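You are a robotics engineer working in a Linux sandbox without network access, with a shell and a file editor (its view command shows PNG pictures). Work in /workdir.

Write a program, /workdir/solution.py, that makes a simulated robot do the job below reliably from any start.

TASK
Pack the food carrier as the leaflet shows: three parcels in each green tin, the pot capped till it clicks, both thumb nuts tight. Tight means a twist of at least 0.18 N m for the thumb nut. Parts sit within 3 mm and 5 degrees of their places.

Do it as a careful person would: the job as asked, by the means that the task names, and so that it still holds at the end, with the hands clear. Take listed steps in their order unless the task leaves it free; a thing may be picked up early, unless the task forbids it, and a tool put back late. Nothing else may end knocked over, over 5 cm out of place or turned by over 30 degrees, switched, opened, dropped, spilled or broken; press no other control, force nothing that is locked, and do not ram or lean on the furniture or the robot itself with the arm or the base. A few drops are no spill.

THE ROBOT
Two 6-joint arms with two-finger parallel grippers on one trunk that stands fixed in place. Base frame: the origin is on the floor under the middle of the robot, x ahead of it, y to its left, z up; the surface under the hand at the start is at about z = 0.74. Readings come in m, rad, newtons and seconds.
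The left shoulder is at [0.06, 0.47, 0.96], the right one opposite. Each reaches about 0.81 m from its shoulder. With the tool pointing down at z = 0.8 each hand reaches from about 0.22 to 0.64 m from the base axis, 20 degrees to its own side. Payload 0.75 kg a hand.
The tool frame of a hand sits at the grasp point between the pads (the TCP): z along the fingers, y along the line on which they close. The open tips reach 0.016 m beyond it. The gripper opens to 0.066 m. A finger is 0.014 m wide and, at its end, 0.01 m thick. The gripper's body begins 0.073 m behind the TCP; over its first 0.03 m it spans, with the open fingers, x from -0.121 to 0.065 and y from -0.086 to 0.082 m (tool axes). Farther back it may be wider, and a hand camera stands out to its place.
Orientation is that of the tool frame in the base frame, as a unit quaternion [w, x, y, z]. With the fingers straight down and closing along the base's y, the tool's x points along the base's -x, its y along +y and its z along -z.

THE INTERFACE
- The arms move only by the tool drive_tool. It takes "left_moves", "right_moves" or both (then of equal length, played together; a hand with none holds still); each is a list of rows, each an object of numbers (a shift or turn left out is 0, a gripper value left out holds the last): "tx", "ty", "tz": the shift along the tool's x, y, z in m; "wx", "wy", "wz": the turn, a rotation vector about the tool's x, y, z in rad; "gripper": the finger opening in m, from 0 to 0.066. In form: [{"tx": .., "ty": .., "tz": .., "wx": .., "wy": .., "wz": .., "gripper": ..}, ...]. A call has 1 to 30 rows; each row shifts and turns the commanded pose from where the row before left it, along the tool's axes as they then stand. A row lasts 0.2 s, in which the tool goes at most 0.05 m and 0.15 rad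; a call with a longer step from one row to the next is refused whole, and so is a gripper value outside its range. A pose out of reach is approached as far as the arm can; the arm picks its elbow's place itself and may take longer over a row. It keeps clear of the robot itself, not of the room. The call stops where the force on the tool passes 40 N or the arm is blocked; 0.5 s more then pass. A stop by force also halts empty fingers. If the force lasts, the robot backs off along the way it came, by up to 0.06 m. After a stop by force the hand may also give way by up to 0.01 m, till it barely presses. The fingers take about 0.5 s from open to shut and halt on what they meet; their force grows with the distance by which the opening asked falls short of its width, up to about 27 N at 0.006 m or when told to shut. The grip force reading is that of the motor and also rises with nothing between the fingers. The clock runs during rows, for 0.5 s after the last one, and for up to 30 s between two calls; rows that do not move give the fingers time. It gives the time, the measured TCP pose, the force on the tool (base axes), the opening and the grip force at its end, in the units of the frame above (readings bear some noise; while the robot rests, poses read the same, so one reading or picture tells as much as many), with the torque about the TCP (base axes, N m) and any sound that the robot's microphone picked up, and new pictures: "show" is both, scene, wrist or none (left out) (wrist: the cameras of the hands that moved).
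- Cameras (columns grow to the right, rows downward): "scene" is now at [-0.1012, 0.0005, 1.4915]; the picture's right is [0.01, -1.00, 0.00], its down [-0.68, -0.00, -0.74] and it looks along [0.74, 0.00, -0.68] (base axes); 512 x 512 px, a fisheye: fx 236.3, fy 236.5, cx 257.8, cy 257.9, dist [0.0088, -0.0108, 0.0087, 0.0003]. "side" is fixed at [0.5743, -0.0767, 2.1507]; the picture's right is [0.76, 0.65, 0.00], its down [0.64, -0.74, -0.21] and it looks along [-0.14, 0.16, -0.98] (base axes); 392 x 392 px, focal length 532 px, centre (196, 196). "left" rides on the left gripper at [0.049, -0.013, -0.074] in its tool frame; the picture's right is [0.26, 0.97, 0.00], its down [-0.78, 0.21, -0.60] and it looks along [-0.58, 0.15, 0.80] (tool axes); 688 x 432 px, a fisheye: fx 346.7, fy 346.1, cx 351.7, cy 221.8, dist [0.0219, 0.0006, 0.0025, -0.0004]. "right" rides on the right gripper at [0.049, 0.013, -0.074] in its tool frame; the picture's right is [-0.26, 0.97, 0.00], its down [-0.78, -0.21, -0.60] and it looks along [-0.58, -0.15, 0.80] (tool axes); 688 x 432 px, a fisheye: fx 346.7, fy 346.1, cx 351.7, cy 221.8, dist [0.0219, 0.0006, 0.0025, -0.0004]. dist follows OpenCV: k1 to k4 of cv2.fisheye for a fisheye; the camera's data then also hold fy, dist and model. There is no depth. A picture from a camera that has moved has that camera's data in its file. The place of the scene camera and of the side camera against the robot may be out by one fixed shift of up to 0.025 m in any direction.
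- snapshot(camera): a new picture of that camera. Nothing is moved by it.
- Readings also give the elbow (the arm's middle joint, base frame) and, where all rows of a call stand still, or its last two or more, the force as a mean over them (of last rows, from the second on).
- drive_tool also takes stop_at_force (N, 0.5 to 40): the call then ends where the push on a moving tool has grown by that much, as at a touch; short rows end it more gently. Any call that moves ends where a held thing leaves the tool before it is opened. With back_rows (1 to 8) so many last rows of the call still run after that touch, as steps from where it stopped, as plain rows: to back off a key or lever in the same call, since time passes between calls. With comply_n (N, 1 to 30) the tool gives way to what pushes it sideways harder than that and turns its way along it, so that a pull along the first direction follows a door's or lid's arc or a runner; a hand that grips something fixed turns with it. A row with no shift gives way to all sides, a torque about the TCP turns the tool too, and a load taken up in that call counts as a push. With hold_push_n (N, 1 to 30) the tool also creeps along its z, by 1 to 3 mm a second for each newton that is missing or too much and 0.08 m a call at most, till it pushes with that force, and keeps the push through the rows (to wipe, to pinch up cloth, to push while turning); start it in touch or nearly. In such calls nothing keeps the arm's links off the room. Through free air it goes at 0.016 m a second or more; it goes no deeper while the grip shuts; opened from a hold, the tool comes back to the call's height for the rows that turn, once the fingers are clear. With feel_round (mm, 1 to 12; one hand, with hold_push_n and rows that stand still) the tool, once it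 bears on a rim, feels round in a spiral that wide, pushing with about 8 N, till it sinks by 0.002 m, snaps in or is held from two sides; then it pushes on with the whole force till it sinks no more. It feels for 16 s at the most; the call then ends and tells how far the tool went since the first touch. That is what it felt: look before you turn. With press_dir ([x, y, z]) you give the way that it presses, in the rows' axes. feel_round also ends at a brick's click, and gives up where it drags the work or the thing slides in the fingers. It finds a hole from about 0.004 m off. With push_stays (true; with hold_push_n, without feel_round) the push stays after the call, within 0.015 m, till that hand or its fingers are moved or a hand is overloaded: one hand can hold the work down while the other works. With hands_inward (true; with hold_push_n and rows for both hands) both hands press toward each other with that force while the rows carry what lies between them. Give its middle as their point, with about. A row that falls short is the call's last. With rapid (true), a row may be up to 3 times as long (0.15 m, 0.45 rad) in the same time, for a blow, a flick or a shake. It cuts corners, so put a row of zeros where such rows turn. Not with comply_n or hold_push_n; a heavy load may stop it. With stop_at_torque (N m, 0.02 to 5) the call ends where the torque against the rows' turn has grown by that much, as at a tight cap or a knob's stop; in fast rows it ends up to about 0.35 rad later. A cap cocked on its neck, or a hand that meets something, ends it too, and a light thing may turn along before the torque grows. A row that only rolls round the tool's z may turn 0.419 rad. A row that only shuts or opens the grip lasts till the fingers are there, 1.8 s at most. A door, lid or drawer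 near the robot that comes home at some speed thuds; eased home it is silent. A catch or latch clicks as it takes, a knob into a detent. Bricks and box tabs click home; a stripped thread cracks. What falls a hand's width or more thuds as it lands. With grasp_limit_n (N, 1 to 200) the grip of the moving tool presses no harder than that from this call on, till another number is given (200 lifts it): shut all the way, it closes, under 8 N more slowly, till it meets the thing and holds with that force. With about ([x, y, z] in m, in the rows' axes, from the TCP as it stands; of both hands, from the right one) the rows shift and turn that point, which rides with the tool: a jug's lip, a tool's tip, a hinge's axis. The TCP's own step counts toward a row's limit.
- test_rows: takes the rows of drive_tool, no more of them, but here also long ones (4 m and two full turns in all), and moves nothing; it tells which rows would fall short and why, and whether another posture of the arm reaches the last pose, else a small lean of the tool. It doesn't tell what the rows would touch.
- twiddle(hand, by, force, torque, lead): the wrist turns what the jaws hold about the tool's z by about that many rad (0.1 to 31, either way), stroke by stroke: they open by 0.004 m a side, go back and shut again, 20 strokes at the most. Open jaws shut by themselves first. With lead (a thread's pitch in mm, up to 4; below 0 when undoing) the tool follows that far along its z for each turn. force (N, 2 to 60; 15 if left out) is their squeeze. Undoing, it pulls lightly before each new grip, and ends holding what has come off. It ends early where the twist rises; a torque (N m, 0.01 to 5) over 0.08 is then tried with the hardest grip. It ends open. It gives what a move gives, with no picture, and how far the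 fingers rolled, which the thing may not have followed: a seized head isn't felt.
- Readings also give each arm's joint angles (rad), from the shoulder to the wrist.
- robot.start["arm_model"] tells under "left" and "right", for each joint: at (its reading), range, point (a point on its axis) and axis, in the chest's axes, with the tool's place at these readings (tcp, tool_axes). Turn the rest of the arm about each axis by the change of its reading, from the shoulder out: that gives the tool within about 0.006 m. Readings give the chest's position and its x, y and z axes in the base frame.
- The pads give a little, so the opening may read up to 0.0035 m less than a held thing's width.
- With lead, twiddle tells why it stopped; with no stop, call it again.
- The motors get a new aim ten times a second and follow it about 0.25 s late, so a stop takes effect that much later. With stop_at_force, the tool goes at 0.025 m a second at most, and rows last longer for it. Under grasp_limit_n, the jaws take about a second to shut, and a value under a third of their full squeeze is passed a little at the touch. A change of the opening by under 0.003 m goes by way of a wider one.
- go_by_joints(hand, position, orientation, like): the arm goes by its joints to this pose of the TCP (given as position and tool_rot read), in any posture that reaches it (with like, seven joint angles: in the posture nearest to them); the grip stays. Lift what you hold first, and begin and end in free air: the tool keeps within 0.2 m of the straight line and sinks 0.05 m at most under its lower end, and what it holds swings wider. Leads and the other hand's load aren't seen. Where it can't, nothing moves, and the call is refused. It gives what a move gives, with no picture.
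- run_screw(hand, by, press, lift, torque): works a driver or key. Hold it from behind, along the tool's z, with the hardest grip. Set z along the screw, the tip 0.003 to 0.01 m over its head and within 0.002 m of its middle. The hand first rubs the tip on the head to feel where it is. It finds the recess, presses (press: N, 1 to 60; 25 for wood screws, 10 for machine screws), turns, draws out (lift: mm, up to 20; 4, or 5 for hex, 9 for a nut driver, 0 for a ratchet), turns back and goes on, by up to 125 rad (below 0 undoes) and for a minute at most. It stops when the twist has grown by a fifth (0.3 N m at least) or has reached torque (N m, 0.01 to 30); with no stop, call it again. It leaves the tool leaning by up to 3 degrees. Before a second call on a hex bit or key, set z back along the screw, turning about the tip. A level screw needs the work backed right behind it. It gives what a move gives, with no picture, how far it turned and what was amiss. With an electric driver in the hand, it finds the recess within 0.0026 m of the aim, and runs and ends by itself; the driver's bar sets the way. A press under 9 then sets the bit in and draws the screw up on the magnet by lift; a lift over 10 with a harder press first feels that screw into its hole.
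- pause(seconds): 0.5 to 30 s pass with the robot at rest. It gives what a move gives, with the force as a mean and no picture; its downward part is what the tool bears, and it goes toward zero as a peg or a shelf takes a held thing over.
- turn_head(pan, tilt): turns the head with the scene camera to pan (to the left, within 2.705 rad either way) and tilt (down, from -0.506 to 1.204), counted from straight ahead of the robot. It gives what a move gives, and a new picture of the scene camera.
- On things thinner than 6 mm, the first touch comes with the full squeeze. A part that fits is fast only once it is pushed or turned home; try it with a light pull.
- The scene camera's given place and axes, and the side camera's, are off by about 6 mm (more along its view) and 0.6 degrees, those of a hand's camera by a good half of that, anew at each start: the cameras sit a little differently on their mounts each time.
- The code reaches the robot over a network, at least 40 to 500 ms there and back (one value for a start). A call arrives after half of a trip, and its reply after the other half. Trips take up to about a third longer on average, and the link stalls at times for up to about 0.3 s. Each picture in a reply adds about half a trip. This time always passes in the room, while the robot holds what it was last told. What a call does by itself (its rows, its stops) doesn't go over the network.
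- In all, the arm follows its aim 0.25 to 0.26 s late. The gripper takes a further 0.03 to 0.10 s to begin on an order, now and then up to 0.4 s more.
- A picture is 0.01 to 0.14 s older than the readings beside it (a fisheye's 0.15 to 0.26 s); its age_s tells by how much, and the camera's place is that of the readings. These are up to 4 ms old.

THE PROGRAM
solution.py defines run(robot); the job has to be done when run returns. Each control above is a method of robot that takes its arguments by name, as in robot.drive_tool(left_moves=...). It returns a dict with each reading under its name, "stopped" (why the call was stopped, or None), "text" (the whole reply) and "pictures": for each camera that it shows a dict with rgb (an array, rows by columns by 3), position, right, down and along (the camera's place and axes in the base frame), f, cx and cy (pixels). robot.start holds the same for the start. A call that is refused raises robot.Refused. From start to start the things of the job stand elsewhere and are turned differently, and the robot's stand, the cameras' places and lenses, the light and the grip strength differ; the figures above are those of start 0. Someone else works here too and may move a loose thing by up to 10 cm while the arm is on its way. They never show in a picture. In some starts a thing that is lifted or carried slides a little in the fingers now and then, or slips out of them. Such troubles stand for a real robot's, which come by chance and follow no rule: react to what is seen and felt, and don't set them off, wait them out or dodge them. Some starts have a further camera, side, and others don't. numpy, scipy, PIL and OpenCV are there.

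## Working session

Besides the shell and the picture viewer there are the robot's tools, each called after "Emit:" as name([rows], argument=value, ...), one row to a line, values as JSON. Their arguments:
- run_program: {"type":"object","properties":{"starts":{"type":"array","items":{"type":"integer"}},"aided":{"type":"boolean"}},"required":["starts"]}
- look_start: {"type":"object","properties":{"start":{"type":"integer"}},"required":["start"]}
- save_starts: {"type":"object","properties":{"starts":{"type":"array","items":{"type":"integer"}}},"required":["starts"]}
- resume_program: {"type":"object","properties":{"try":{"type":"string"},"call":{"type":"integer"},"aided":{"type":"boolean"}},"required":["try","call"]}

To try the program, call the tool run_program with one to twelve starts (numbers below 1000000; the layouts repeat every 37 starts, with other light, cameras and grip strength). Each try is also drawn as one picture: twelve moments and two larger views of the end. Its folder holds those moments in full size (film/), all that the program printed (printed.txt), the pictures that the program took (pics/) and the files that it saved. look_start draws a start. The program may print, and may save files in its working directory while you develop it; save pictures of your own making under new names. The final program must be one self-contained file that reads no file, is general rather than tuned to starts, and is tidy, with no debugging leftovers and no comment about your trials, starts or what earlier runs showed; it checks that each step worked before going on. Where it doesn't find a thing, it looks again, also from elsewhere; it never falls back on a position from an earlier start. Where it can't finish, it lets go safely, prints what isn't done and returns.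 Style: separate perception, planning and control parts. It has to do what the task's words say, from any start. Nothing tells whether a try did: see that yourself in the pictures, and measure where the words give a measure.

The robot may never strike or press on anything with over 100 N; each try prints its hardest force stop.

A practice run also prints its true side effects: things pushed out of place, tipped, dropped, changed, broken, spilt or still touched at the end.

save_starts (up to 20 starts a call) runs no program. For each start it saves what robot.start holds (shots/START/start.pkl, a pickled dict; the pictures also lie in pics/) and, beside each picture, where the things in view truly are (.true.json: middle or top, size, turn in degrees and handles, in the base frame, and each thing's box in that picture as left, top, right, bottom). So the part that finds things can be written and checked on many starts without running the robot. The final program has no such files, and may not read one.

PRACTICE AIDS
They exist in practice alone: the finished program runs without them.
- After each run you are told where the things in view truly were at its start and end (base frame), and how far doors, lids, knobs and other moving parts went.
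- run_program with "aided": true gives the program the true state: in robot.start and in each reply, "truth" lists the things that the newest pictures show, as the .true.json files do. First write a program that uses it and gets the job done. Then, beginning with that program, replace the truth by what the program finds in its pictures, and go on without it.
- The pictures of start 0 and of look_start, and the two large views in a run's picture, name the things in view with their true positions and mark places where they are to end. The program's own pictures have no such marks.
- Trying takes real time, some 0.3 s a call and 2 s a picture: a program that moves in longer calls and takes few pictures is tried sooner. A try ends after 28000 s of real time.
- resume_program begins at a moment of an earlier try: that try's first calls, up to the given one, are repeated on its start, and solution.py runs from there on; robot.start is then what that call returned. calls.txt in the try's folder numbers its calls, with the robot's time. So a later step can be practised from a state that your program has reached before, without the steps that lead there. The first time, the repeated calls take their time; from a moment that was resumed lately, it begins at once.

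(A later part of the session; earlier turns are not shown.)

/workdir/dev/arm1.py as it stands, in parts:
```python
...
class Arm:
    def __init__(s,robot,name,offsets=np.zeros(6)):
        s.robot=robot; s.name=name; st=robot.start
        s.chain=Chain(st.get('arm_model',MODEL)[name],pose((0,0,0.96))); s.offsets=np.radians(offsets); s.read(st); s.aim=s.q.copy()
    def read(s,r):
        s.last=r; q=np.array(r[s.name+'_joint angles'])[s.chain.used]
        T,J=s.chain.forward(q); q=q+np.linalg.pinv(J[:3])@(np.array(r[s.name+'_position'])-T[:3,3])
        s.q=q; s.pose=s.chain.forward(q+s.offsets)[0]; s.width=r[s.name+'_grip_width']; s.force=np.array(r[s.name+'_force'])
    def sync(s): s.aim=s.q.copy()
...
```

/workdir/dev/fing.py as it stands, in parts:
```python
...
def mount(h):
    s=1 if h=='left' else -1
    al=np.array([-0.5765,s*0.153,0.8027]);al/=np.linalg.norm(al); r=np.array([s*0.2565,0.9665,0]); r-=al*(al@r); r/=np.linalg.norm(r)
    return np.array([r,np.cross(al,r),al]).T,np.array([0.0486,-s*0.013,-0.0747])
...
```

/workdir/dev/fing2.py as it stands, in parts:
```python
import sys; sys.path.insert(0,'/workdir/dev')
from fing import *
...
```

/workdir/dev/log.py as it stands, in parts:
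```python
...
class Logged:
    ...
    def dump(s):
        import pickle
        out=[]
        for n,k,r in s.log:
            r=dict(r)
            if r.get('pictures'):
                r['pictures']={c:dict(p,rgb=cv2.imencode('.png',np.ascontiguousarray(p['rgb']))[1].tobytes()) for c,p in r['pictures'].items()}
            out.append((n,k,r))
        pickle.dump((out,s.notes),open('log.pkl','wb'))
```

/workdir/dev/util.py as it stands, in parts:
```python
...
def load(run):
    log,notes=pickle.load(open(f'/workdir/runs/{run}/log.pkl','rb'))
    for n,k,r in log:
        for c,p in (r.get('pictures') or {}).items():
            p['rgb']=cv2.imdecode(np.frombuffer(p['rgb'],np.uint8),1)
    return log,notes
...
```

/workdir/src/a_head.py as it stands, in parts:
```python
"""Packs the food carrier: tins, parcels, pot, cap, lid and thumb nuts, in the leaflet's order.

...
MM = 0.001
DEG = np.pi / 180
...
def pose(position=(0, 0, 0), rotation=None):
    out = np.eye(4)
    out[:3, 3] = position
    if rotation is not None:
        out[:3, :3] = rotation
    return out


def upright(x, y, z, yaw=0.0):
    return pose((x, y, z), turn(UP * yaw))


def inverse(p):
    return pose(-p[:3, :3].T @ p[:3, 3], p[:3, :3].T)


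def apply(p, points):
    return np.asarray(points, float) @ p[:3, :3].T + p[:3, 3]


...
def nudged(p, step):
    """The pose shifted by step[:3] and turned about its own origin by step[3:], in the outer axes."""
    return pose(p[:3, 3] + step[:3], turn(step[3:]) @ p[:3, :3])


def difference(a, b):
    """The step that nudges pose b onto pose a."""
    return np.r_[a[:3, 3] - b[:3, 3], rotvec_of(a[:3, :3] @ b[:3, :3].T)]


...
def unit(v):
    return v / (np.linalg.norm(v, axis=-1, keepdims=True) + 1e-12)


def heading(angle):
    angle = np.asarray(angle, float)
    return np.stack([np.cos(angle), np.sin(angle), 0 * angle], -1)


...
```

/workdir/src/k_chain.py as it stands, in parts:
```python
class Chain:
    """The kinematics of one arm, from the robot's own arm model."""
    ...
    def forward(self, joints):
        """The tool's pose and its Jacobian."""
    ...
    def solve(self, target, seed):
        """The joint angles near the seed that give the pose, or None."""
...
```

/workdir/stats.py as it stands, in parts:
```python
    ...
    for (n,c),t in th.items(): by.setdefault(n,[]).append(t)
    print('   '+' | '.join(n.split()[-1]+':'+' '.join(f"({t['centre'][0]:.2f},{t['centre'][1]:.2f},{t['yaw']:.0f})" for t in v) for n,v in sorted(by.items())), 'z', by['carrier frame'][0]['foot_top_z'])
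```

View /workdir/v/a.png

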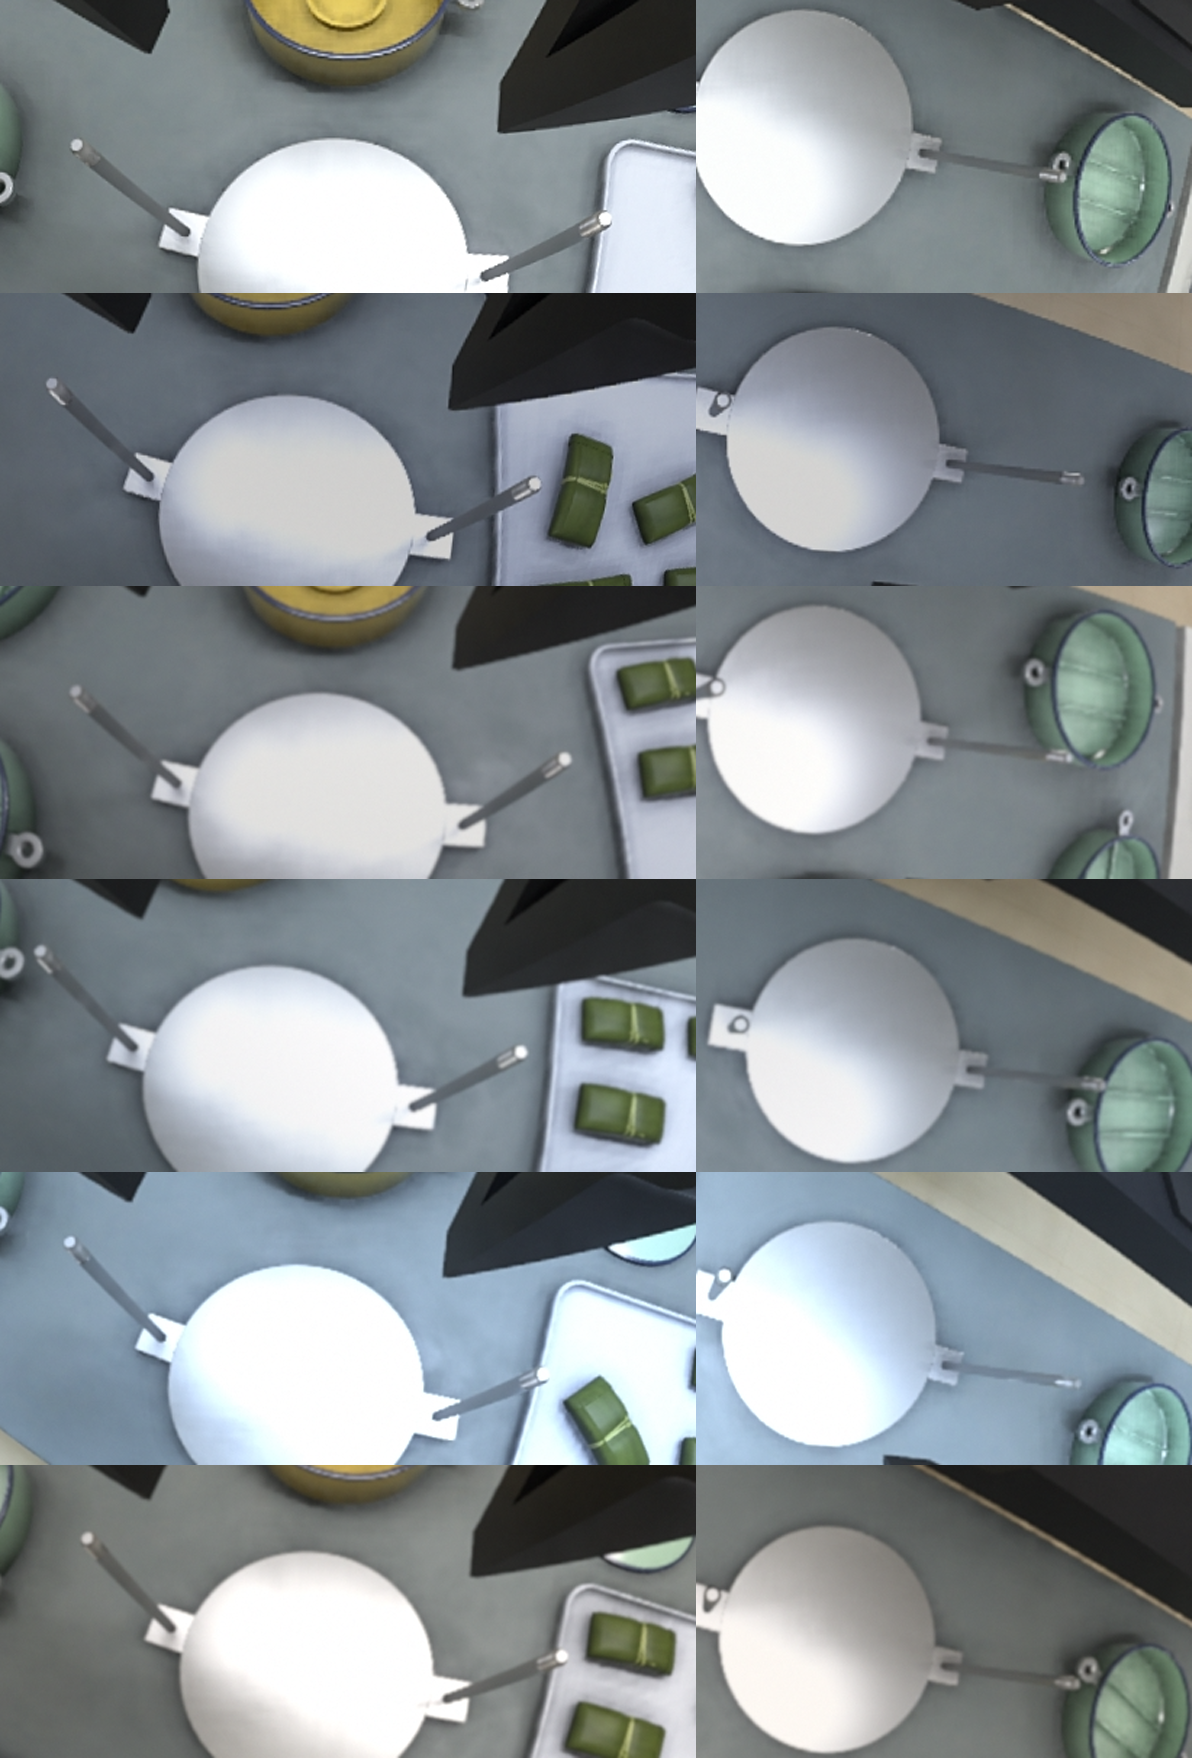

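```bash
cd /workdir; cat > src/b_dims.py <<'E'


# ======================================================================================
# The parts. Each has its origin in the middle of its foot and its x along its length.
# ======================================================================================

TABLE_Z = 0.74


@dataclass
class Size:
    bead_r: float = 65.3 * MM
    bead_z: float = 36.3 * MM
    bead_t: float = 1.7 * MM
    lid_bead_r: float = 64.5 * MM
    lid_bead_z: float = 7 * MM
    lid_bead_t: float = 1.5 * MM
    rod_x: float = 79 * MM
    ear_r: float = 9.5 * MM
    hole_r: float = 4.5 * MM
    ear_z: float = 32 * MM
    lid_ear_z: float = 8 * MM
    plate_r: float = 70 * MM
    plate_z: float = 3 * MM
    tab_x: float = 92 * MM
    tab_y: float = 11 * MM
    rod_z: float = 138 * MM
    tip_r: float = 2.5 * MM
    rod_r: float = 3 * MM
    nut_r: float = 12.5 * MM
    nut_z: float = 16 * MM
    bore_r: float = 3.2 * MM
    cap_r: float = 27.5 * MM
    cap_z: float = 10 * MM
    pot_r: float = 24 * MM
    pot_z: float = 26 * MM
    pot_foot_r: float = 21 * MM
    paste_r: float = 22 * MM
    paste_z: float = 23 * MM
    parcel_x: float = 33 * MM
    parcel_y: float = 14.5 * MM
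    parcel_z: float = 17 * MM
    parcel_end: float = 3 * MM
    parcel_round: float = 5 * MM


S = Size()
E
cat > src/c_pictures.py <<'E'


# ======================================================================================
# Perception: pictures
# ======================================================================================

class Estimate:
    """A pose that is fitted to pictures, with where it is expected and how far off that may be."""

    def __init__(self, expected, spread):
        self.pose = expected
        self.expect(expected, spread)

    def expect(self, expected, spread):
        self.expected, self.spread = expected, np.array(spread, float)

    def error(self):
        return difference(self.pose, self.expected)

    def move(self, step):
        self.pose = nudged(self.pose, step)


class JointOffsets:
    """How far the joints truly stand from their readings."""

    def __init__(self):
        self.angles, self.spread = np.zeros(6), np.full(6, 2 * DEG)

    def error(self):
        return self.angles

    def move(self, step):
        self.angles = self.angles + step


class Lens:
    """A fisheye lens."""

    def __init__(self, data):
        self.focal = np.array([data['f'], data.get('fy', data['f'])])
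        self.centre = np.array([data['cx'], data['cy']])
        self.dist = np.array(data['dist'], float)
        self.size = np.array(data['rgb'].shape[1::-1])

    def stretch(self, angle):
        return 1 + np.polyval(np.r_[self.dist[::-1], 0], angle * angle)

    def pixels(self, points):
        radius = np.hypot(points[..., 0], points[..., 1]) + 1e-12
        angle = np.minimum(np.arctan2(radius, points[..., 2]), 1.6)
        return self.centre + self.focal * points[..., :2] * (angle * self.stretch(angle) / radius)[..., None]

    def rays(self, pixels):
        flat = (pixels - self.centre) / self.focal
        radius = angle = np.linalg.norm(flat, axis=-1, keepdims=True) + 1e-12
        for _ in range(5):
            angle = radius / self.stretch(angle)
        return np.concatenate([flat * np.sin(angle) / radius, np.cos(angle)], -1)


class HandCamera:
    """The camera on one hand, with all that has to be learnt before its pictures can be measured."""

    def __init__(self, chain, data, joints):
        self.chain, self.lens = chain, Lens(data)
        axes = Rotation.from_matrix(np.array([data['right'], data['down'], data['along']]).T).as_matrix()
        self.mount = Estimate(inverse(chain.forward(joints)[0]) @ pose(data['position'], axes), [3 * MM] * 3 + [0.35 * DEG] * 3)
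        self.offsets = JointOffsets()
        self.table_colours = []


class Picture:
    """A hand camera's picture, in colours balanced so that the table is a neutral grey of 1."""

    CHANNELS = {'bright': (1 / 3, 1 / 3, 1 / 3), 'dark': (-1 / 3, -1 / 3, -1 / 3), 'navy': (0, -1, 1), 'not navy': (0, 1, -1),
                'yellow': (0.5, 0.5, -1), 'red': (1, -1, 0)}

    def __init__(self, camera, rgb, joints, opening):
        self.camera, self.lens, self.joints, self.opening = camera, camera.lens, joints, opening
        self.wobble = Estimate(pose(), [0.4 * MM] * 3 + [0.1 * DEG] * 3)
        self._arm_state = None
        self.rgb = np.asarray(rgb)
        self.white = self._table_colour()
        self.blocked = self._black_things()

    def _table_colour(self):
        """The exposure comes from this picture, the colour cast from all of this camera's."""
        grid = np.stack(np.meshgrid(*(np.arange(0, n, 6) for n in self.lens.size)), -1).reshape(-1, 2)
        spots, colours = self.on_plane(grid, TABLE_Z), self.rgb[grid[:, 1], grid[:, 0]] + 1.0
        likely = (spots[:, 0] > 0.2) & (spots[:, 0] < 0.7) & (np.abs(spots[:, 1]) < 0.6)
        likely &= (colours.min(1) > 55) & (colours.max(1) < 1.45 * colours.min(1))
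        known = self.camera.table_colours
        if likely.sum() > 300:
            logs = np.log(colours[likely])
            mode = np.median(logs, 0)
            for _ in range(4):
                off = logs - mode
                closeness = np.exp(-off.var(1) / 0.03 ** 2 - (off.mean(1) / 0.25) ** 2)
                mode = closeness @ logs / closeness.sum()
            known.append(np.exp(mode))
            usual = np.median(known, 0)
            return usual * np.clip(np.exp(mode).mean() / usual.mean(), 0.75, 1.3)
        return np.median(known, 0) if known else np.full(3, 128.0)

    def _black_things(self):
        """Where fingers, arms or the lid's handle hide what lies behind them."""
        colour = self.colours(1.5)
        top, low = colour.max(2), colour.min(2)
        black = ((top < 0.5) & (top - low < 0.05 + 0.15 * top)).astype(np.uint8)
        black = cv2.morphologyEx(black, cv2.MORPH_OPEN, np.ones((5, 5), np.uint8))
        black[[0, -1]] = black[:, [0, -1]] = 1
        return cv2.dilate(black, np.ones((7, 7), np.uint8)) > 0

    def colours(self, blur=0.7):
        return cv2.GaussianBlur(self.rgb.astype(np.float32), (0, 0), blur) / self.white.astype(np.float32)

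    def arm_state(self):
        """The tool's true pose and the arm's Jacobian."""
        angles = self.camera.offsets.angles
        if self._arm_state is None or self._arm_state[0] is not angles:
            self._arm_state = (angles, *self.camera.chain.forward(self.joints + angles))
        return self._arm_state[1:]

    @property
    def tool(self):
        return nudged(self.arm_state()[0], self.wobble.error())

    @property
    def eye(self):
        return self.tool @ self.camera.mount.pose

    def project(self, points):
        return self.lens.pixels(apply(inverse(self.eye), points))

    def on_plane(self, pixels, z):
        eye = self.eye
        rays = self.lens.rays(np.asarray(pixels, float)) @ eye[:3, :3].T
        return eye[:3, 3] + rays * ((z - eye[2, 3]) / np.minimum(rays[..., 2:], -1e-3))

    def sample(self, pixels):
        """Balanced colours at these pixels, and whether each can be seen."""
        flat = pixels.reshape(-1, 2).T[::-1]
        colours = np.stack([map_coordinates(self.rgb[..., c], flat, np.float32, order=1) for c in range(3)], -1) / self.white
        return colours.reshape(*pixels.shape[:-1], 3), self.clear(pixels)

    def clear(self, pixels):
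        spots = np.clip(np.rint(pixels), 0, self.lens.size - 1).astype(int)
        return ~self.blocked[spots[..., 1], spots[..., 0]]
E
cat > src/d_outlines.py <<'E'


# ======================================================================================
# Perception: the outlines that the parts show to a camera
# ======================================================================================

@dataclass
class Curve:
    """An edge of a part. Seen from the camera, the channel is higher on the left of the tangents."""
    name: str
    points: np.ndarray
    tangents: np.ndarray
    channel: str
    contrast: float
    reach: float = 1.0

    def only(self, keep):
        return Curve(self.name, self.points[keep], self.tangents[keep], self.channel, self.contrast, self.reach)


def circle(radius, z, count, x=0.0):
    angles = (np.arange(count) + 0.5) * 2 * np.pi / count
    return heading(angles) * radius + (x, 0, z), heading(angles + np.pi / 2)


def segment(start, end, count):
    return np.linspace(start, end, count), np.tile(unit(np.subtract(end, start)), (count, 1))


def joined(*pieces):
    return tuple(np.vstack(part) for part in zip(*pieces))


def flanks(points, tangents, radius, eye):
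    """The two outlines of a tube: the one on its right, and the one on its left, which runs backward."""
    side = unit(np.cross(tangents, eye - points)) * radius
    return (points + side, tangents), (points - side, -tangents)


def silhouette(cloud, eye, count):
    """The outline of a convex body that is given by points on it."""
    ahead = unit(cloud.mean(0) - eye)
    right = unit(np.cross(ahead, (0.3, 1.0, 0.0)))
    rays = cloud - eye
    flat = rays @ np.array([right, np.cross(right, ahead)]).T / (rays @ ahead)[:, None]
    order = cv2.convexHull((flat * 1000).astype(np.float32), returnPoints=False)[:, 0]
    order = np.r_[order, order[0]]
    way = np.r_[0, np.cumsum(np.linalg.norm(np.diff(flat[order], axis=0), axis=1))]

    def along(shares):
        return np.stack([np.interp(shares % 1 * way[-1], way, cloud[order, c]) for c in range(3)], -1)

    shares = np.arange(count) / count
    return along(shares), unit(along(shares + 0.3 / count) - along(shares - 0.3 / count))


def hidden_by_drum(points, eye, radius, top, x=0.0):
    """Whether an upright cylinder with this top stands between the points and the eye."""
    shares = np.clip((top - points[:, 2]) / (eye[2] - points[:, 2]), 0, 1)
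    way = points[:, None] + (eye - points)[:, None] * (shares[:, None] * np.linspace(0.2, 1, 8))[..., None]
    return (np.hypot(way[..., 0] - x, way[..., 1]) < radius).any(1) & (shares > 0)


def rim_curves(eye, radius, z, thickness):
    outer, inner = flanks(*circle(radius, z, 90), thickness, eye)
    return [Curve('rim', *inner, 'navy', 0.12), Curve('rim outside', *outer, 'navy', 0.08, 2.5 * MM)]


def ear_curves(eye, z, rim_r, rim_z):
    curves = []
    for x in (-S.rod_x, S.rod_x):
        points, tangents = circle(S.hole_r, z, 14, x)
        for curve in (Curve('ear', *circle(S.ear_r, z, 28, x), 'bright', 0.1, 3 * MM), Curve('hole', points, -tangents, 'bright', 0.1, 2 * MM)):
            free = np.abs(curve.points[:, 0]) > S.rod_x - 5.5 * MM
            curves.append(curve.only(free & ~hidden_by_drum(curve.points, eye, rim_r + 1.5 * MM, rim_z)))
    return curves


def tin_outline(eye):
    return rim_curves(eye, S.bead_r, S.bead_z, S.bead_t) + ear_curves(eye, S.ear_z, S.bead_r + S.bead_t, S.bead_z + S.bead_t)


def lid_outline(eye):
    return rim_curves(eye, S.lid_bead_r, S.lid_bead_z, S.lid_bead_t) + ear_curves(eye, S.lid_ear_z, S.lid_bead_r + S.lid_bead_t, S.lid_bead_z + S.lid_bead_t)


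def frame_outline(eye):
    plate = Curve('rim', *circle(S.plate_r, S.plate_z, 90), 'bright', 0.1)
    curves = [plate.only(np.abs(plate.points[:, 1]) > S.tab_y + 3 * MM)]
    near, far, y, z = S.plate_r + 3 * MM, S.tab_x, S.tab_y, S.plate_z
    tab = joined(segment((near, -y, z), (far - 2 * MM, -y, z), 7), segment((far, 2 * MM - y, z), (far, y - 2 * MM, z), 7),
                 segment((far - 2 * MM, y, z), (near, y, z), 7))
    for side in (-1, 1):
        curves.append(Curve('tab', *(part * (side, side, 1) for part in tab), 'bright', 0.1, 4 * MM))
        curves.append(Curve('tip', *circle(S.tip_r, S.rod_z, 14, side * S.rod_x), 'bright', 0.15, 2 * MM))
    return curves


def drum(radius, height):
    return np.vstack([circle(radius, z, 48)[0] for z in (0, height)])


def nut_outline(eye):
    return [Curve('rim', *silhouette(drum(S.nut_r, S.nut_z), eye, 48), 'yellow', 0.2)]


def cap_outline(eye):
    return [Curve('rim', *silhouette(drum(S.cap_r, S.cap_z), eye, 60), 'red', 0.2)]


def pot_outline(eye):
    paste = Curve('rim', *circle(S.paste_r, S.paste_z, 48), 'red', 0.2)
    lip = Curve('rim', *circle(S.paste_r, S.pot_z, 48), 'red', 0.2)
    far = (paste.points[:, :2] @ eye[:2] < 0)[:, None]
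    return [Curve('rim', np.where(far, paste.points, lip.points), paste.tangents, 'red', 0.2)]


def parcel_outline(eye):
    """A parcel is a pillow: full in the middle, thin at its ends."""
    cloud = []
    for along in np.linspace(-1, 1, 11):
        half = S.parcel_z / 2 - (S.parcel_z / 2 - S.parcel_end) * along ** 4
        for angle in np.linspace(0, 2 * np.pi, 16, endpoint=False):
            cloud.append((along * S.parcel_x, np.sign(np.cos(angle)) * (S.parcel_y - S.parcel_round) + S.parcel_round * np.cos(angle),
                          S.parcel_z / 2 + half * np.sin(angle)))
    return [Curve('rim', *silhouette(np.array(cloud), eye, 64), 'yellow', 0.1)]


# One finger's tip edge and the two edges that run back from it, in the tool's axes with y counted from the pad.
FINGER_EDGES = np.array([(13.9, 14.1, -12.0), (8.9, 0.1, 15.9), (-1.2, -0.1, 15.2), (-17.7, 4.4, -30.0)]) * MM


def finger_outline(opening):
    corners = FINGER_EDGES + (0, opening / 2, 0)
    points, tangents = joined(*(segment(a + (b - a) * margin, b - (b - a) * margin, 10)
                                for a, b, margin in zip(corners, corners[1:], (0.08, 0.22, 0.08))))
    mirror = np.array([1, -1, 1])
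    return [Curve('finger', *joined((points, -tangents), (points * mirror, tangents * mirror)), 'dark', 0.25)]
E
cat > src/e_fit.py <<'E'


# ======================================================================================
# Perception: fitting outlines to pictures
# ======================================================================================

ON_TABLE = np.array([30 * MM, 30 * MM, 0.3 * MM, 0.1 * DEG, 0.1 * DEG, 30 * DEG])
ROUGHLY_ON_TABLE = np.array([30 * MM, 30 * MM, 20 * MM, 4 * DEG, 4 * DEG, 30 * DEG])


class Thing(Estimate):
    """A part, and where it is believed to be."""

    def __init__(self, kind, expected, spread=ON_TABLE):
        super().__init__(expected, spread)
        self.kind = kind

    @property
    def position(self):
        return self.pose[:3, 3]

    def curves(self, picture, names=None):
        eye = apply(inverse(self.pose), picture.eye[:3, 3])
        return [c for c in self.kind.outline(eye) if len(c.points) and (names is None or c.name in names)]


def edge_profiles(picture, placed, curve, steps):
    """The fall of the curve's channel across it, at these steps along its normals in the picture."""
    spots = picture.project(apply(placed, curve.points))
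    ahead = unit(picture.project(apply(placed, curve.points + curve.tangents * 0.1 * MM)) - spots)
    normals = ahead[:, ::-1] * (-1, 1)
    wide = np.r_[steps[0] - 1, steps[0] - 0.5, steps, steps[-1] + 0.5, steps[-1] + 1]
    colours, clear = picture.sample(spots[:, None] + normals[:, None] * wide[None, :, None])
    values = colours @ np.array(Picture.CHANNELS[curve.channel])
    if curve.name == 'finger':
        return spots, normals, (values[:, :-4] - values[:, 4:]) * (values[:, :-4] > -0.6) / (0.5 - values[:, :-4])
    return spots, normals, np.where(clear[:, 2:-2], values[:, :-4] - values[:, 4:], np.nan)


class Sighting:
    """The edges of a thing as one picture shows them. Without a thing, those of the camera's own fingers."""

    EDGE_NOISE, EDGE_BIAS = 0.6, 0.3

    def __init__(self, picture, thing=None, names=None):
        self.picture, self.thing, self.names = picture, thing, names

    @property
    def placed(self):
        return self.thing.pose if self.thing else self.picture.tool

    def measure(self, reach):
        """Looks for each edge up to so many pixels from where it should be."""
        picture, placed = self.picture, self.placed
        curves = self.thing.curves(picture, self.names) if self.thing else finger_outline(picture.opening)
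        found, eye = [], picture.eye[:3, 3]
        for group, curve in enumerate(curves):
            span = min(reach, max(2.0, curve.reach * picture.lens.focal[0] / np.linalg.norm(apply(placed, curve.points[0]) - eye)))
            steps = np.arange(-np.ceil(span) - 1, np.ceil(span) + 1.1, 0.5)
            spots, normals, falls = edge_profiles(picture, placed, curve, steps)
            rows, visible = np.arange(len(spots)), np.isfinite(falls[:, len(steps) // 2])
            best = 2 + np.argmax(np.nan_to_num(falls * (1 - 0.4 * (steps / (span + 1)) ** 2))[:, 2:-2], 1)
            around = np.stack([falls[rows, best + k] for k in (-2, 0, 2)])
            low, peak, high = np.nan_to_num(around)
            good = np.isfinite(around).all(0) & (peak > curve.contrast / 2) & (peak >= low) & (peak >= high)
            offsets = steps[best] + np.clip((high - low) / (2 * (2 * peak - low - high) + 1e-9), -0.5, 0.5)
            weights = good * np.clip(peak / curve.contrast, 0, 1) ** 2
            found.append((curve.points, spots + normals * offsets[:, None], normals, weights, visible,
                          np.full(len(rows), group), np.full(len(rows), curve.name)))
        self.points, self.spots, self.normals, self.weights, self.visible, self.groups, self.labels = (np.concatenate(f) for f in zip(*found))

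    def misses(self):
        """How many pixels each edge should lie outside of where it was seen."""
        return ((self.picture.project(apply(self.placed, self.points)) - self.spots) * self.normals).sum(1)

    def support(self, *names, within=1.5):
        """The share of these edges that fit, among all of them and among those in view."""
        chosen = np.isin(self.labels, names or ('rim',))
        fitting = (chosen & (self.weights > 0.25) & (np.abs(self.misses()) < within)).sum()
        return fitting / max(chosen.sum(), 1), fitting / max((chosen & self.visible).sum(), 1)

    def equations(self, tolerance):
        """The normal equations for a step of the thing; each curve may look a little fat or thin as a whole."""
        picture, placed = self.picture, self.placed
        points = apply(placed, self.points)
        pixels = picture.project(points[:, None] + np.eye(4, 3) * 1e-5)
        slopes = ((pixels[:, :3] - pixels[:, 3:]) * self.normals[:, None]).sum(2) / 1e-5
        misses = ((pixels[:, 3] - self.spots) * self.normals).sum(1)
        weights = self.weights / (1 + (misses / tolerance) ** 2) ** 2 / (self.EDGE_NOISE * max(1, tolerance / 2)) ** 2
        rows = np.c_[slopes, np.cross(points - placed[:3, 3], slopes), misses]
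        normal = rows.T @ (rows * weights[:, None])
        for group in np.unique(self.groups):
            share = weights * (self.groups == group)
            normal -= np.outer(share @ rows, share @ rows) / (share.sum() + self.EDGE_BIAS ** -2)
        return normal[:6, :6], normal[:6, 6]

    def links(self):
        """For each estimate that matters here, the step of the thing that would look like its own step."""
        picture, origin = self.picture, self.placed[:3, 3]
        tool, jacobian = picture.arm_state()

        def seen_from(pivot):
            matrix = -np.eye(6)
            matrix[:3, 3:] = np.cross(np.eye(3), origin - pivot)
            return matrix

        links = [(picture.camera.mount, seen_from(picture.eye[:3, 3]) @ np.kron(np.eye(2), tool[:3, :3]))]
        if self.thing:
            at_tool = seen_from(tool[:3, 3])
            links += [(self.thing, np.eye(6)), (picture.wobble, at_tool), (picture.camera.offsets, at_tool @ jacobian)]
        return links


def adjust(sightings, free, tolerance, rounds=3):
    """Moves the free estimates so that the measured edges fit. Returns their remaining uncertainty."""
    place = {id(estimate): slice(6 * k, 6 * k + 6) for k, estimate in enumerate(free)}
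    trust = np.concatenate([estimate.spread for estimate in free]) ** -2.0
    for _ in range(rounds):
        matrix, slope = np.diag(trust), trust * np.concatenate([estimate.error() for estimate in free])
        for sighting in sightings:
            normal, pull = sighting.equations(tolerance)
            links = [(place[id(estimate)], link) for estimate, link in sighting.links() if id(estimate) in place]
            for rows, left in links:
                slope[rows] += left.T @ pull
                for columns, right in links:
                    matrix[rows, columns] += left.T @ normal @ right
        step = -np.linalg.solve(matrix, slope)
        for estimate in free:
            estimate.move(step[place[id(estimate)]])
    return np.sqrt(np.diag(np.linalg.inv(matrix))).reshape(-1, 6)


def fit(sightings, free, reaches=(10, 5, 3, 3)):
    """Measures and adjusts in turn, looking less and less far."""
    for reach in reaches:
        for sighting in sightings:
            sighting.measure(reach)
        doubt = adjust(sightings, free, max(1.2, reach * 0.6) if reach > 3 else 1.2)
    return doubt


def find_yaw(thing, pictures, names):
    """Turns a round thing to where its ears or tabs show best. Returns how well they stand out."""
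    angles = np.arange(0, np.pi, 1.5 * DEG)
    scores, counts = np.zeros(len(angles)), np.zeros(len(angles))
    for picture in pictures:
        eye = picture.eye[:3, 3]
        for k, angle in enumerate(angles):
            placed = thing.pose @ upright(0, 0, 0, angle)
            curves = [c for c in thing.kind.outline(apply(inverse(placed), eye)) if c.name in names]
            merged = Curve('', *joined(*((c.points, c.tangents) for c in curves)), 'bright', 0.1)
            falls = edge_profiles(picture, placed, merged, np.arange(-1, 1.1, 0.5))[2].mean(1)
            scores[k] += np.nansum(np.tanh(falls / merged.contrast))
            counts[k] += np.isfinite(falls).sum()
    scores /= counts + 20
    thing.pose = thing.expected = thing.pose @ upright(0, 0, 0, angles[np.argmax(scores)])
    return scores.max()
E
cat > src/f_detect.py <<'E'


# ======================================================================================
# Perception: finding the parts
# ======================================================================================

def shades(colours):
    """Brightness, and how red against green and how yellow against blue a colour is."""
    red, green, blue = np.moveaxis(colours, -1, 0)
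    bright = (red + green + blue) / 3 + 1e-3
    return bright, (red - green) / bright, ((red + green) / 2 - blue) / bright


def is_mint(bright, red, yellow):
    return (red < -0.05) & (yellow > -0.02) & (yellow < 0.36) & (bright > 0.45)


def is_golden(bright, red, yellow):
    return (yellow > 0.35) & (red > 0.0) & (red < 0.75 * yellow)


def is_brass(bright, red, yellow):
    return (yellow > 0.5) & (red > 0.03) & (red < 0.66 * yellow)


def is_steel(bright, red, yellow):
    return (bright > 1.12) & (np.abs(red) < 0.12) & (np.abs(yellow) < 0.16)


def is_leaf(bright, red, yellow):
    return (yellow > 0.26) & (red < 0.03) & (red > -0.8 * yellow) & (bright > 0.17)


def is_red(bright, red, yellow):
    return (red > 0.55) & (yellow < 0.5 * red + 0.17)


def is_paste(bright, red, yellow):
    return (red > 0.55) & (yellow > 0.5 * red + 0.17) & (yellow < 0.5 * red + 0.7)


@dataclass(frozen=True)
class Kind:
    """A kind of part. From above it shows as a patch of its colour, of this half length and width, at this height."""
    name: str
    outline: object
    has_colour: object
    half_size: tuple
    level: float
    height: float
    yaw_marks: tuple = ()


EARS = ('ear', 'hole')
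FRAME = Kind('frame', frame_outline, is_steel, (70 * MM,), 3 * MM, 138 * MM, ('tab',))
GREEN_TIN = Kind('green tin', tin_outline, is_mint, (63.5 * MM,), 36 * MM, 38 * MM, EARS)
SAUCE_TIN = Kind('yellow tin', tin_outline, is_golden, (63.5 * MM,), 36 * MM, 38 * MM, EARS)
LID = Kind('lid', lid_outline, is_mint, (63 * MM,), 8 * MM, 44 * MM, EARS)
PARCEL = Kind('parcel', parcel_outline, is_leaf, (33 * MM, 15.5 * MM), 10 * MM, 17 * MM)
POT = Kind('pot', pot_outline, is_paste, (22 * MM,), 24 * MM, 26 * MM)
CAP = Kind('cap', cap_outline, is_red, (28 * MM,), 6 * MM, 10 * MM)
NUT = Kind('thumb nut', nut_outline, is_brass, (14 * MM,), 8 * MM, 16 * MM)

WORK_AREA = np.array([(0.12, -0.6), (0.82, 0.8)])
CELL = 2 * MM


def patch_kernels(kind, yaw):
    """Masks for the inner margin of a kind's patch and for the band round it."""
    cells = int(max(kind.half_size) / CELL) + 7
    x, y = np.mgrid[-cells:cells + 1, -cells:cells + 1] * CELL
    if len(kind.half_size) == 1:
        outside = np.hypot(x, y) - kind.half_size[0]
    else:
        along, across = x * np.cos(yaw) + y * np.sin(yaw), y * np.cos(yaw) - x * np.sin(yaw)
        outside = np.maximum(np.abs(along) - kind.half_size[0], np.abs(across) - kind.half_size[1])
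    masks = (outside < -1 * MM) & (outside > -15 * MM), (outside > 1 * MM) & (outside < 7 * MM)
    return [(mask / mask.sum()).astype(np.float32) for mask in masks]


def patches(picture, kind, foot=TABLE_Z, least=0.55):
    """The poses at which a view from above shows a patch of this kind's colour and shape, best first."""
    eye = picture.eye[:3, 3]
    z = foot + kind.level
    radius = 1.5 * (eye[2] - z)
    low, high = np.maximum(WORK_AREA[0], eye[:2] - radius), np.minimum(WORK_AREA[1], eye[:2] + radius)
    if np.any(high - low < 0.05):
        return []
    x, y = np.mgrid[low[0]:high[0]:CELL, low[1]:high[1]:CELL]
    colours, clear = picture.sample(picture.project(np.stack([x, y, 0 * x + z], -1)))
    clear = (clear & (np.hypot(x - eye[0], y - eye[1]) < radius)).astype(np.float32)
    coloured = kind.has_colour(*shades(colours)) * clear
    yaws = [0.0] if len(kind.half_size) == 1 else np.arange(0, np.pi, 10 * DEG)
    scores = []
    for yaw in yaws:
        (inner, inner_seen), (band, band_seen) = ([cv2.filter2D(image, -1, kernel, borderType=cv2.BORDER_CONSTANT) for image in (coloured, clear)]
                                                  for kernel in patch_kernels(kind, yaw))
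        scores.append(inner / np.maximum(inner_seen, 0.6) - band / np.maximum(band_seen, 0.3))
    best, found = np.max(scores, 0), []
    while best.max() > least and len(found) < 10:
        cell = np.unravel_index(np.argmax(best), best.shape)
        found.append(upright(x[cell], y[cell], foot, yaws[int(np.argmax([score[cell] for score in scores]))]))
        best[np.hypot(x - x[cell], y - y[cell]) < 1.8 * min(kind.half_size)] = 0
    return found


def detect(picture, kind, spread=ON_TABLE, foot=TABLE_Z):
    """Sightings of all things of this kind whose outline fits the picture."""
    found = []
    for guess in patches(picture, kind, foot):
        sighting = Sighting(picture, Thing(kind, guess, spread), ('rim',))
        fit([sighting], [sighting.thing], (12, 8, 5, 3) if kind.yaw_marks else (6, 4, 3))
        of_all, of_visible = sighting.support(within=1.5 if kind.yaw_marks else 2.5)
        if of_all > 0.45 and of_visible > 0.7:
            found.append(sighting)
    return found
E
cat > dev/data.py <<'E'
import sys,pickle,time; sys.path.insert(0,'/workdir/dev')
import glob
for f in ['a_head','b_dims','k_chain','c_pictures','d_outlines','e_fit','f_detect']+[x.split('/')[-1][:-3] for x in sorted(glob.glob('/workdir/src/g_*.py'))]:
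    exec(compile(open(f'/workdir/src/{f}.py').read(),f,'exec'))
np.set_printoptions(precision=2,suppress=True,linewidth=200)
def load(run):
    log,notes=pickle.load(open(f'/workdir/runs/{run}/log.pkl','rb'))
    for n,k,r in log:
        for c,p in (r.get('pictures') or {}).items():
            p['rgb']=cv2.imdecode(np.frombuffer(p['rgb'],np.uint8),1)
    return log,notes
def joints(ch,r,h):
    q=np.array(r[h+'_joint angles'])[ch.used]; T,J=ch.forward(q); return q+np.linalg.pinv(J[:3])@(np.array(r[h+'_position'])-T[:3,3])
def dataset(run):
    log,notes=load(run); st=log[0][2]; cams={}; pics=[]; tags={n[0]:n[2] for n in notes if len(n)==3}
    for h in ('left','right'):
        ch=Chain(st['arm_model'][h],pose((0,0,0.96))); cams[h]=HandCamera(ch,st['pictures'][h],joints(ch,st,h))
    truth={}
    for i,(n,k,r) in enumerate(log):
        for t in r.get('truth') or []: truth[(t['name'],tuple(t['centre']))]=t
        for h,p in (r.get('pictures') or {}).items():
            if h in cams:
                P=Picture(cams[h],p['rgb'],joints(cams[h].chain,r,h),r[h+'_grip_width']); P.tag=tags.get(i,'start' if i==0 else ''); P.i=i; P.h=h; pics.append(P)
    return cams,pics,list(truth.values())
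NAMES={'carrier frame':FRAME,'ribbed tin':GREEN_TIN,'sauce tin':SAUCE_TIN,'carrier lid':LID,'steamed leaf parcel':PARCEL,'chilli paste pot':POT,'pot cap':CAP,'thumb nut':NUT}
def draw(P,sights,sc=1,text=True):
    im=np.clip(P.rgb/P.white*128,0,255).astype(np.uint8)[...,::-1].copy(); im[P.blocked]=im[P.blocked]//2+np.uint8([40,0,0])
    im=cv2.resize(im,None,fx=sc,fy=sc,interpolation=cv2.INTER_CUBIC)
    for s in sights:
        if s.picture is not P: continue
        uv=P.project(apply(s.placed,s.points)); m=s.misses()
        for u,w,e in zip(uv,s.weights,m):
            if np.abs(u).max()<3000: cv2.circle(im,tuple(int(a) for a in (u+.5)*sc*4-2),max(2,int(2*sc)),(0,255,0) if w>0.25 and abs(e)<1.5 else (0,0,255),-1,shift=2)
        if s.thing and text: u=P.project(s.thing.position); cv2.putText(im,s.thing.kind.name[:5],(int(u[0]*sc)-20,int(u[1]*sc)),0,.5,(255,0,255),1)
    cv2.putText(im,f'{P.i} {P.h} {P.tag}',(5,15),0,.5,(0,0,255)); return im
def sheet(ims,cols,name='a',sc=1):
    ims=list(ims); H=max(i.shape[0] for i in ims);W=max(i.shape[1] for i in ims)
    ims=[np.pad(i,((0,H-i.shape[0]),(0,W-i.shape[1]),(0,0))) for i in ims]
    while len(ims)%cols: ims.append(ims[0]*0)
    cv2.imwrite(f'/workdir/v/{name}.png',cv2.resize(np.vstack([np.hstack(ims[i:i+cols]) for i in range(0,len(ims),cols)]),None,fx=sc,fy=sc,interpolation=cv2.INTER_AREA))
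RUNS=[f'009_start{s}' for s in (0,2,4,5,7,9,10,13,16,17,19)]
E
cat > /tmp/a.py <<'E'
exec(open('/workdir/dev/data.py').read())
cams,pics,truth=dataset('009_start0')
for h,c in cams.items():
    ss=[Sighting(P) for P in pics if P.h==h][:4]
    t=time.time(); d=fit(ss,[c.mount],(40,30,20,10,5,3,3)); print(h,c.mount.error()*1e3,d*1e3,time.time()-t,[s.support('finger') for s in ss][:2])
ims=[]
for P in pics[2:11]:
    t=time.time(); ss=[]
    for k in (FRAME,GREEN_TIN,SAUCE_TIN,LID,PARCEL,POT,CAP,NUT): ss+=detect(P,k,ROUGHLY_ON_TABLE)
    print(P.i,round(time.time()-t,2),[(s.thing.kind.name,np.round(s.support(),2)) for s in ss])
    f=Sighting(P); f.measure(3)
    ims.append(draw(P,ss+[f]))
sheet(ims,3,sc=0.68)
E
python3 /tmp/a.py
```

```text
left [-1.47  6.3  -6.11  0.82 -4.17 -5.  ] [[0.4  0.62 0.68 5.26 5.04 5.1 ]] 0.1575610637664795 [(np.float64(0.0), np.float64(0.0)), (np.float64(0.06666666666666667), np.float64(0.06666666666666667))]
right [ 0.85 11.06  4.32 -3.57  0.76 -4.17] [[0.51 0.64 0.87 6.03 6.04 5.97]] 0.14881181716918945 [(np.float64(0.016666666666666666), np.float64(0.016666666666666666)), (np.float64(0.05), np.float64(0.05))]
3 5.92 [('frame', array([0.81, 0.88])), ('green tin', array([0.69, 0.94])), ('green tin', array([1., 1.])), ('yellow tin', array([0.57, 1.  ])), ('parcel', array([1., 1.])), ('cap', array([0.92, 0.92])), ('cap', array([0.7, 0.7])), ('thumb nut', array([0.62, 1.  ]))]
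5 5.48 [('frame', array([0.71, 0.95])), ('yellow tin', array([1., 1.])), ('lid', array([0.64, 0.82])), ('parcel', array([0.97, 0.97])), ('parcel', array([0.92, 0.92])), ('cap', array([0.73, 0.96]))]
7 4.18 [('green tin', array([1., 1.])), ('yellow tin', array([0.72, 0.98]))]
9 5.65 [('green tin', array([0.76, 1.  ])), ('green tin', array([1., 1.]))]
11 3.88 [('green tin', array([0.46, 0.72]))]
13 5.86 [('green tin', array([0.59, 1.  ])), ('parcel', array([1., 1.])), ('thumb nut', array([0.69, 0.69]))]
15 4.18 [('frame', array([0.91, 0.97])), ('green tin', array([0.58, 1.  ])), ('green tin', array([0.91, 0.96]))]
18 4.18 [('parcel', array([1., 1.])), ('parcel', array([1., 1.])), ('parcel', array([0.89, 0.89])), ('parcel', array([0.52, 0.89])), ('parcel', array([0.98, 0.98])), ('cap', array([1., 1.]))]
20 4.24 [('lid', array([0.73, 0.93])), ('parcel', array([0.44, 0.65])), ('parcel', array([0.59, 0.95])), ('parcel', array([1., 1.]))]
```

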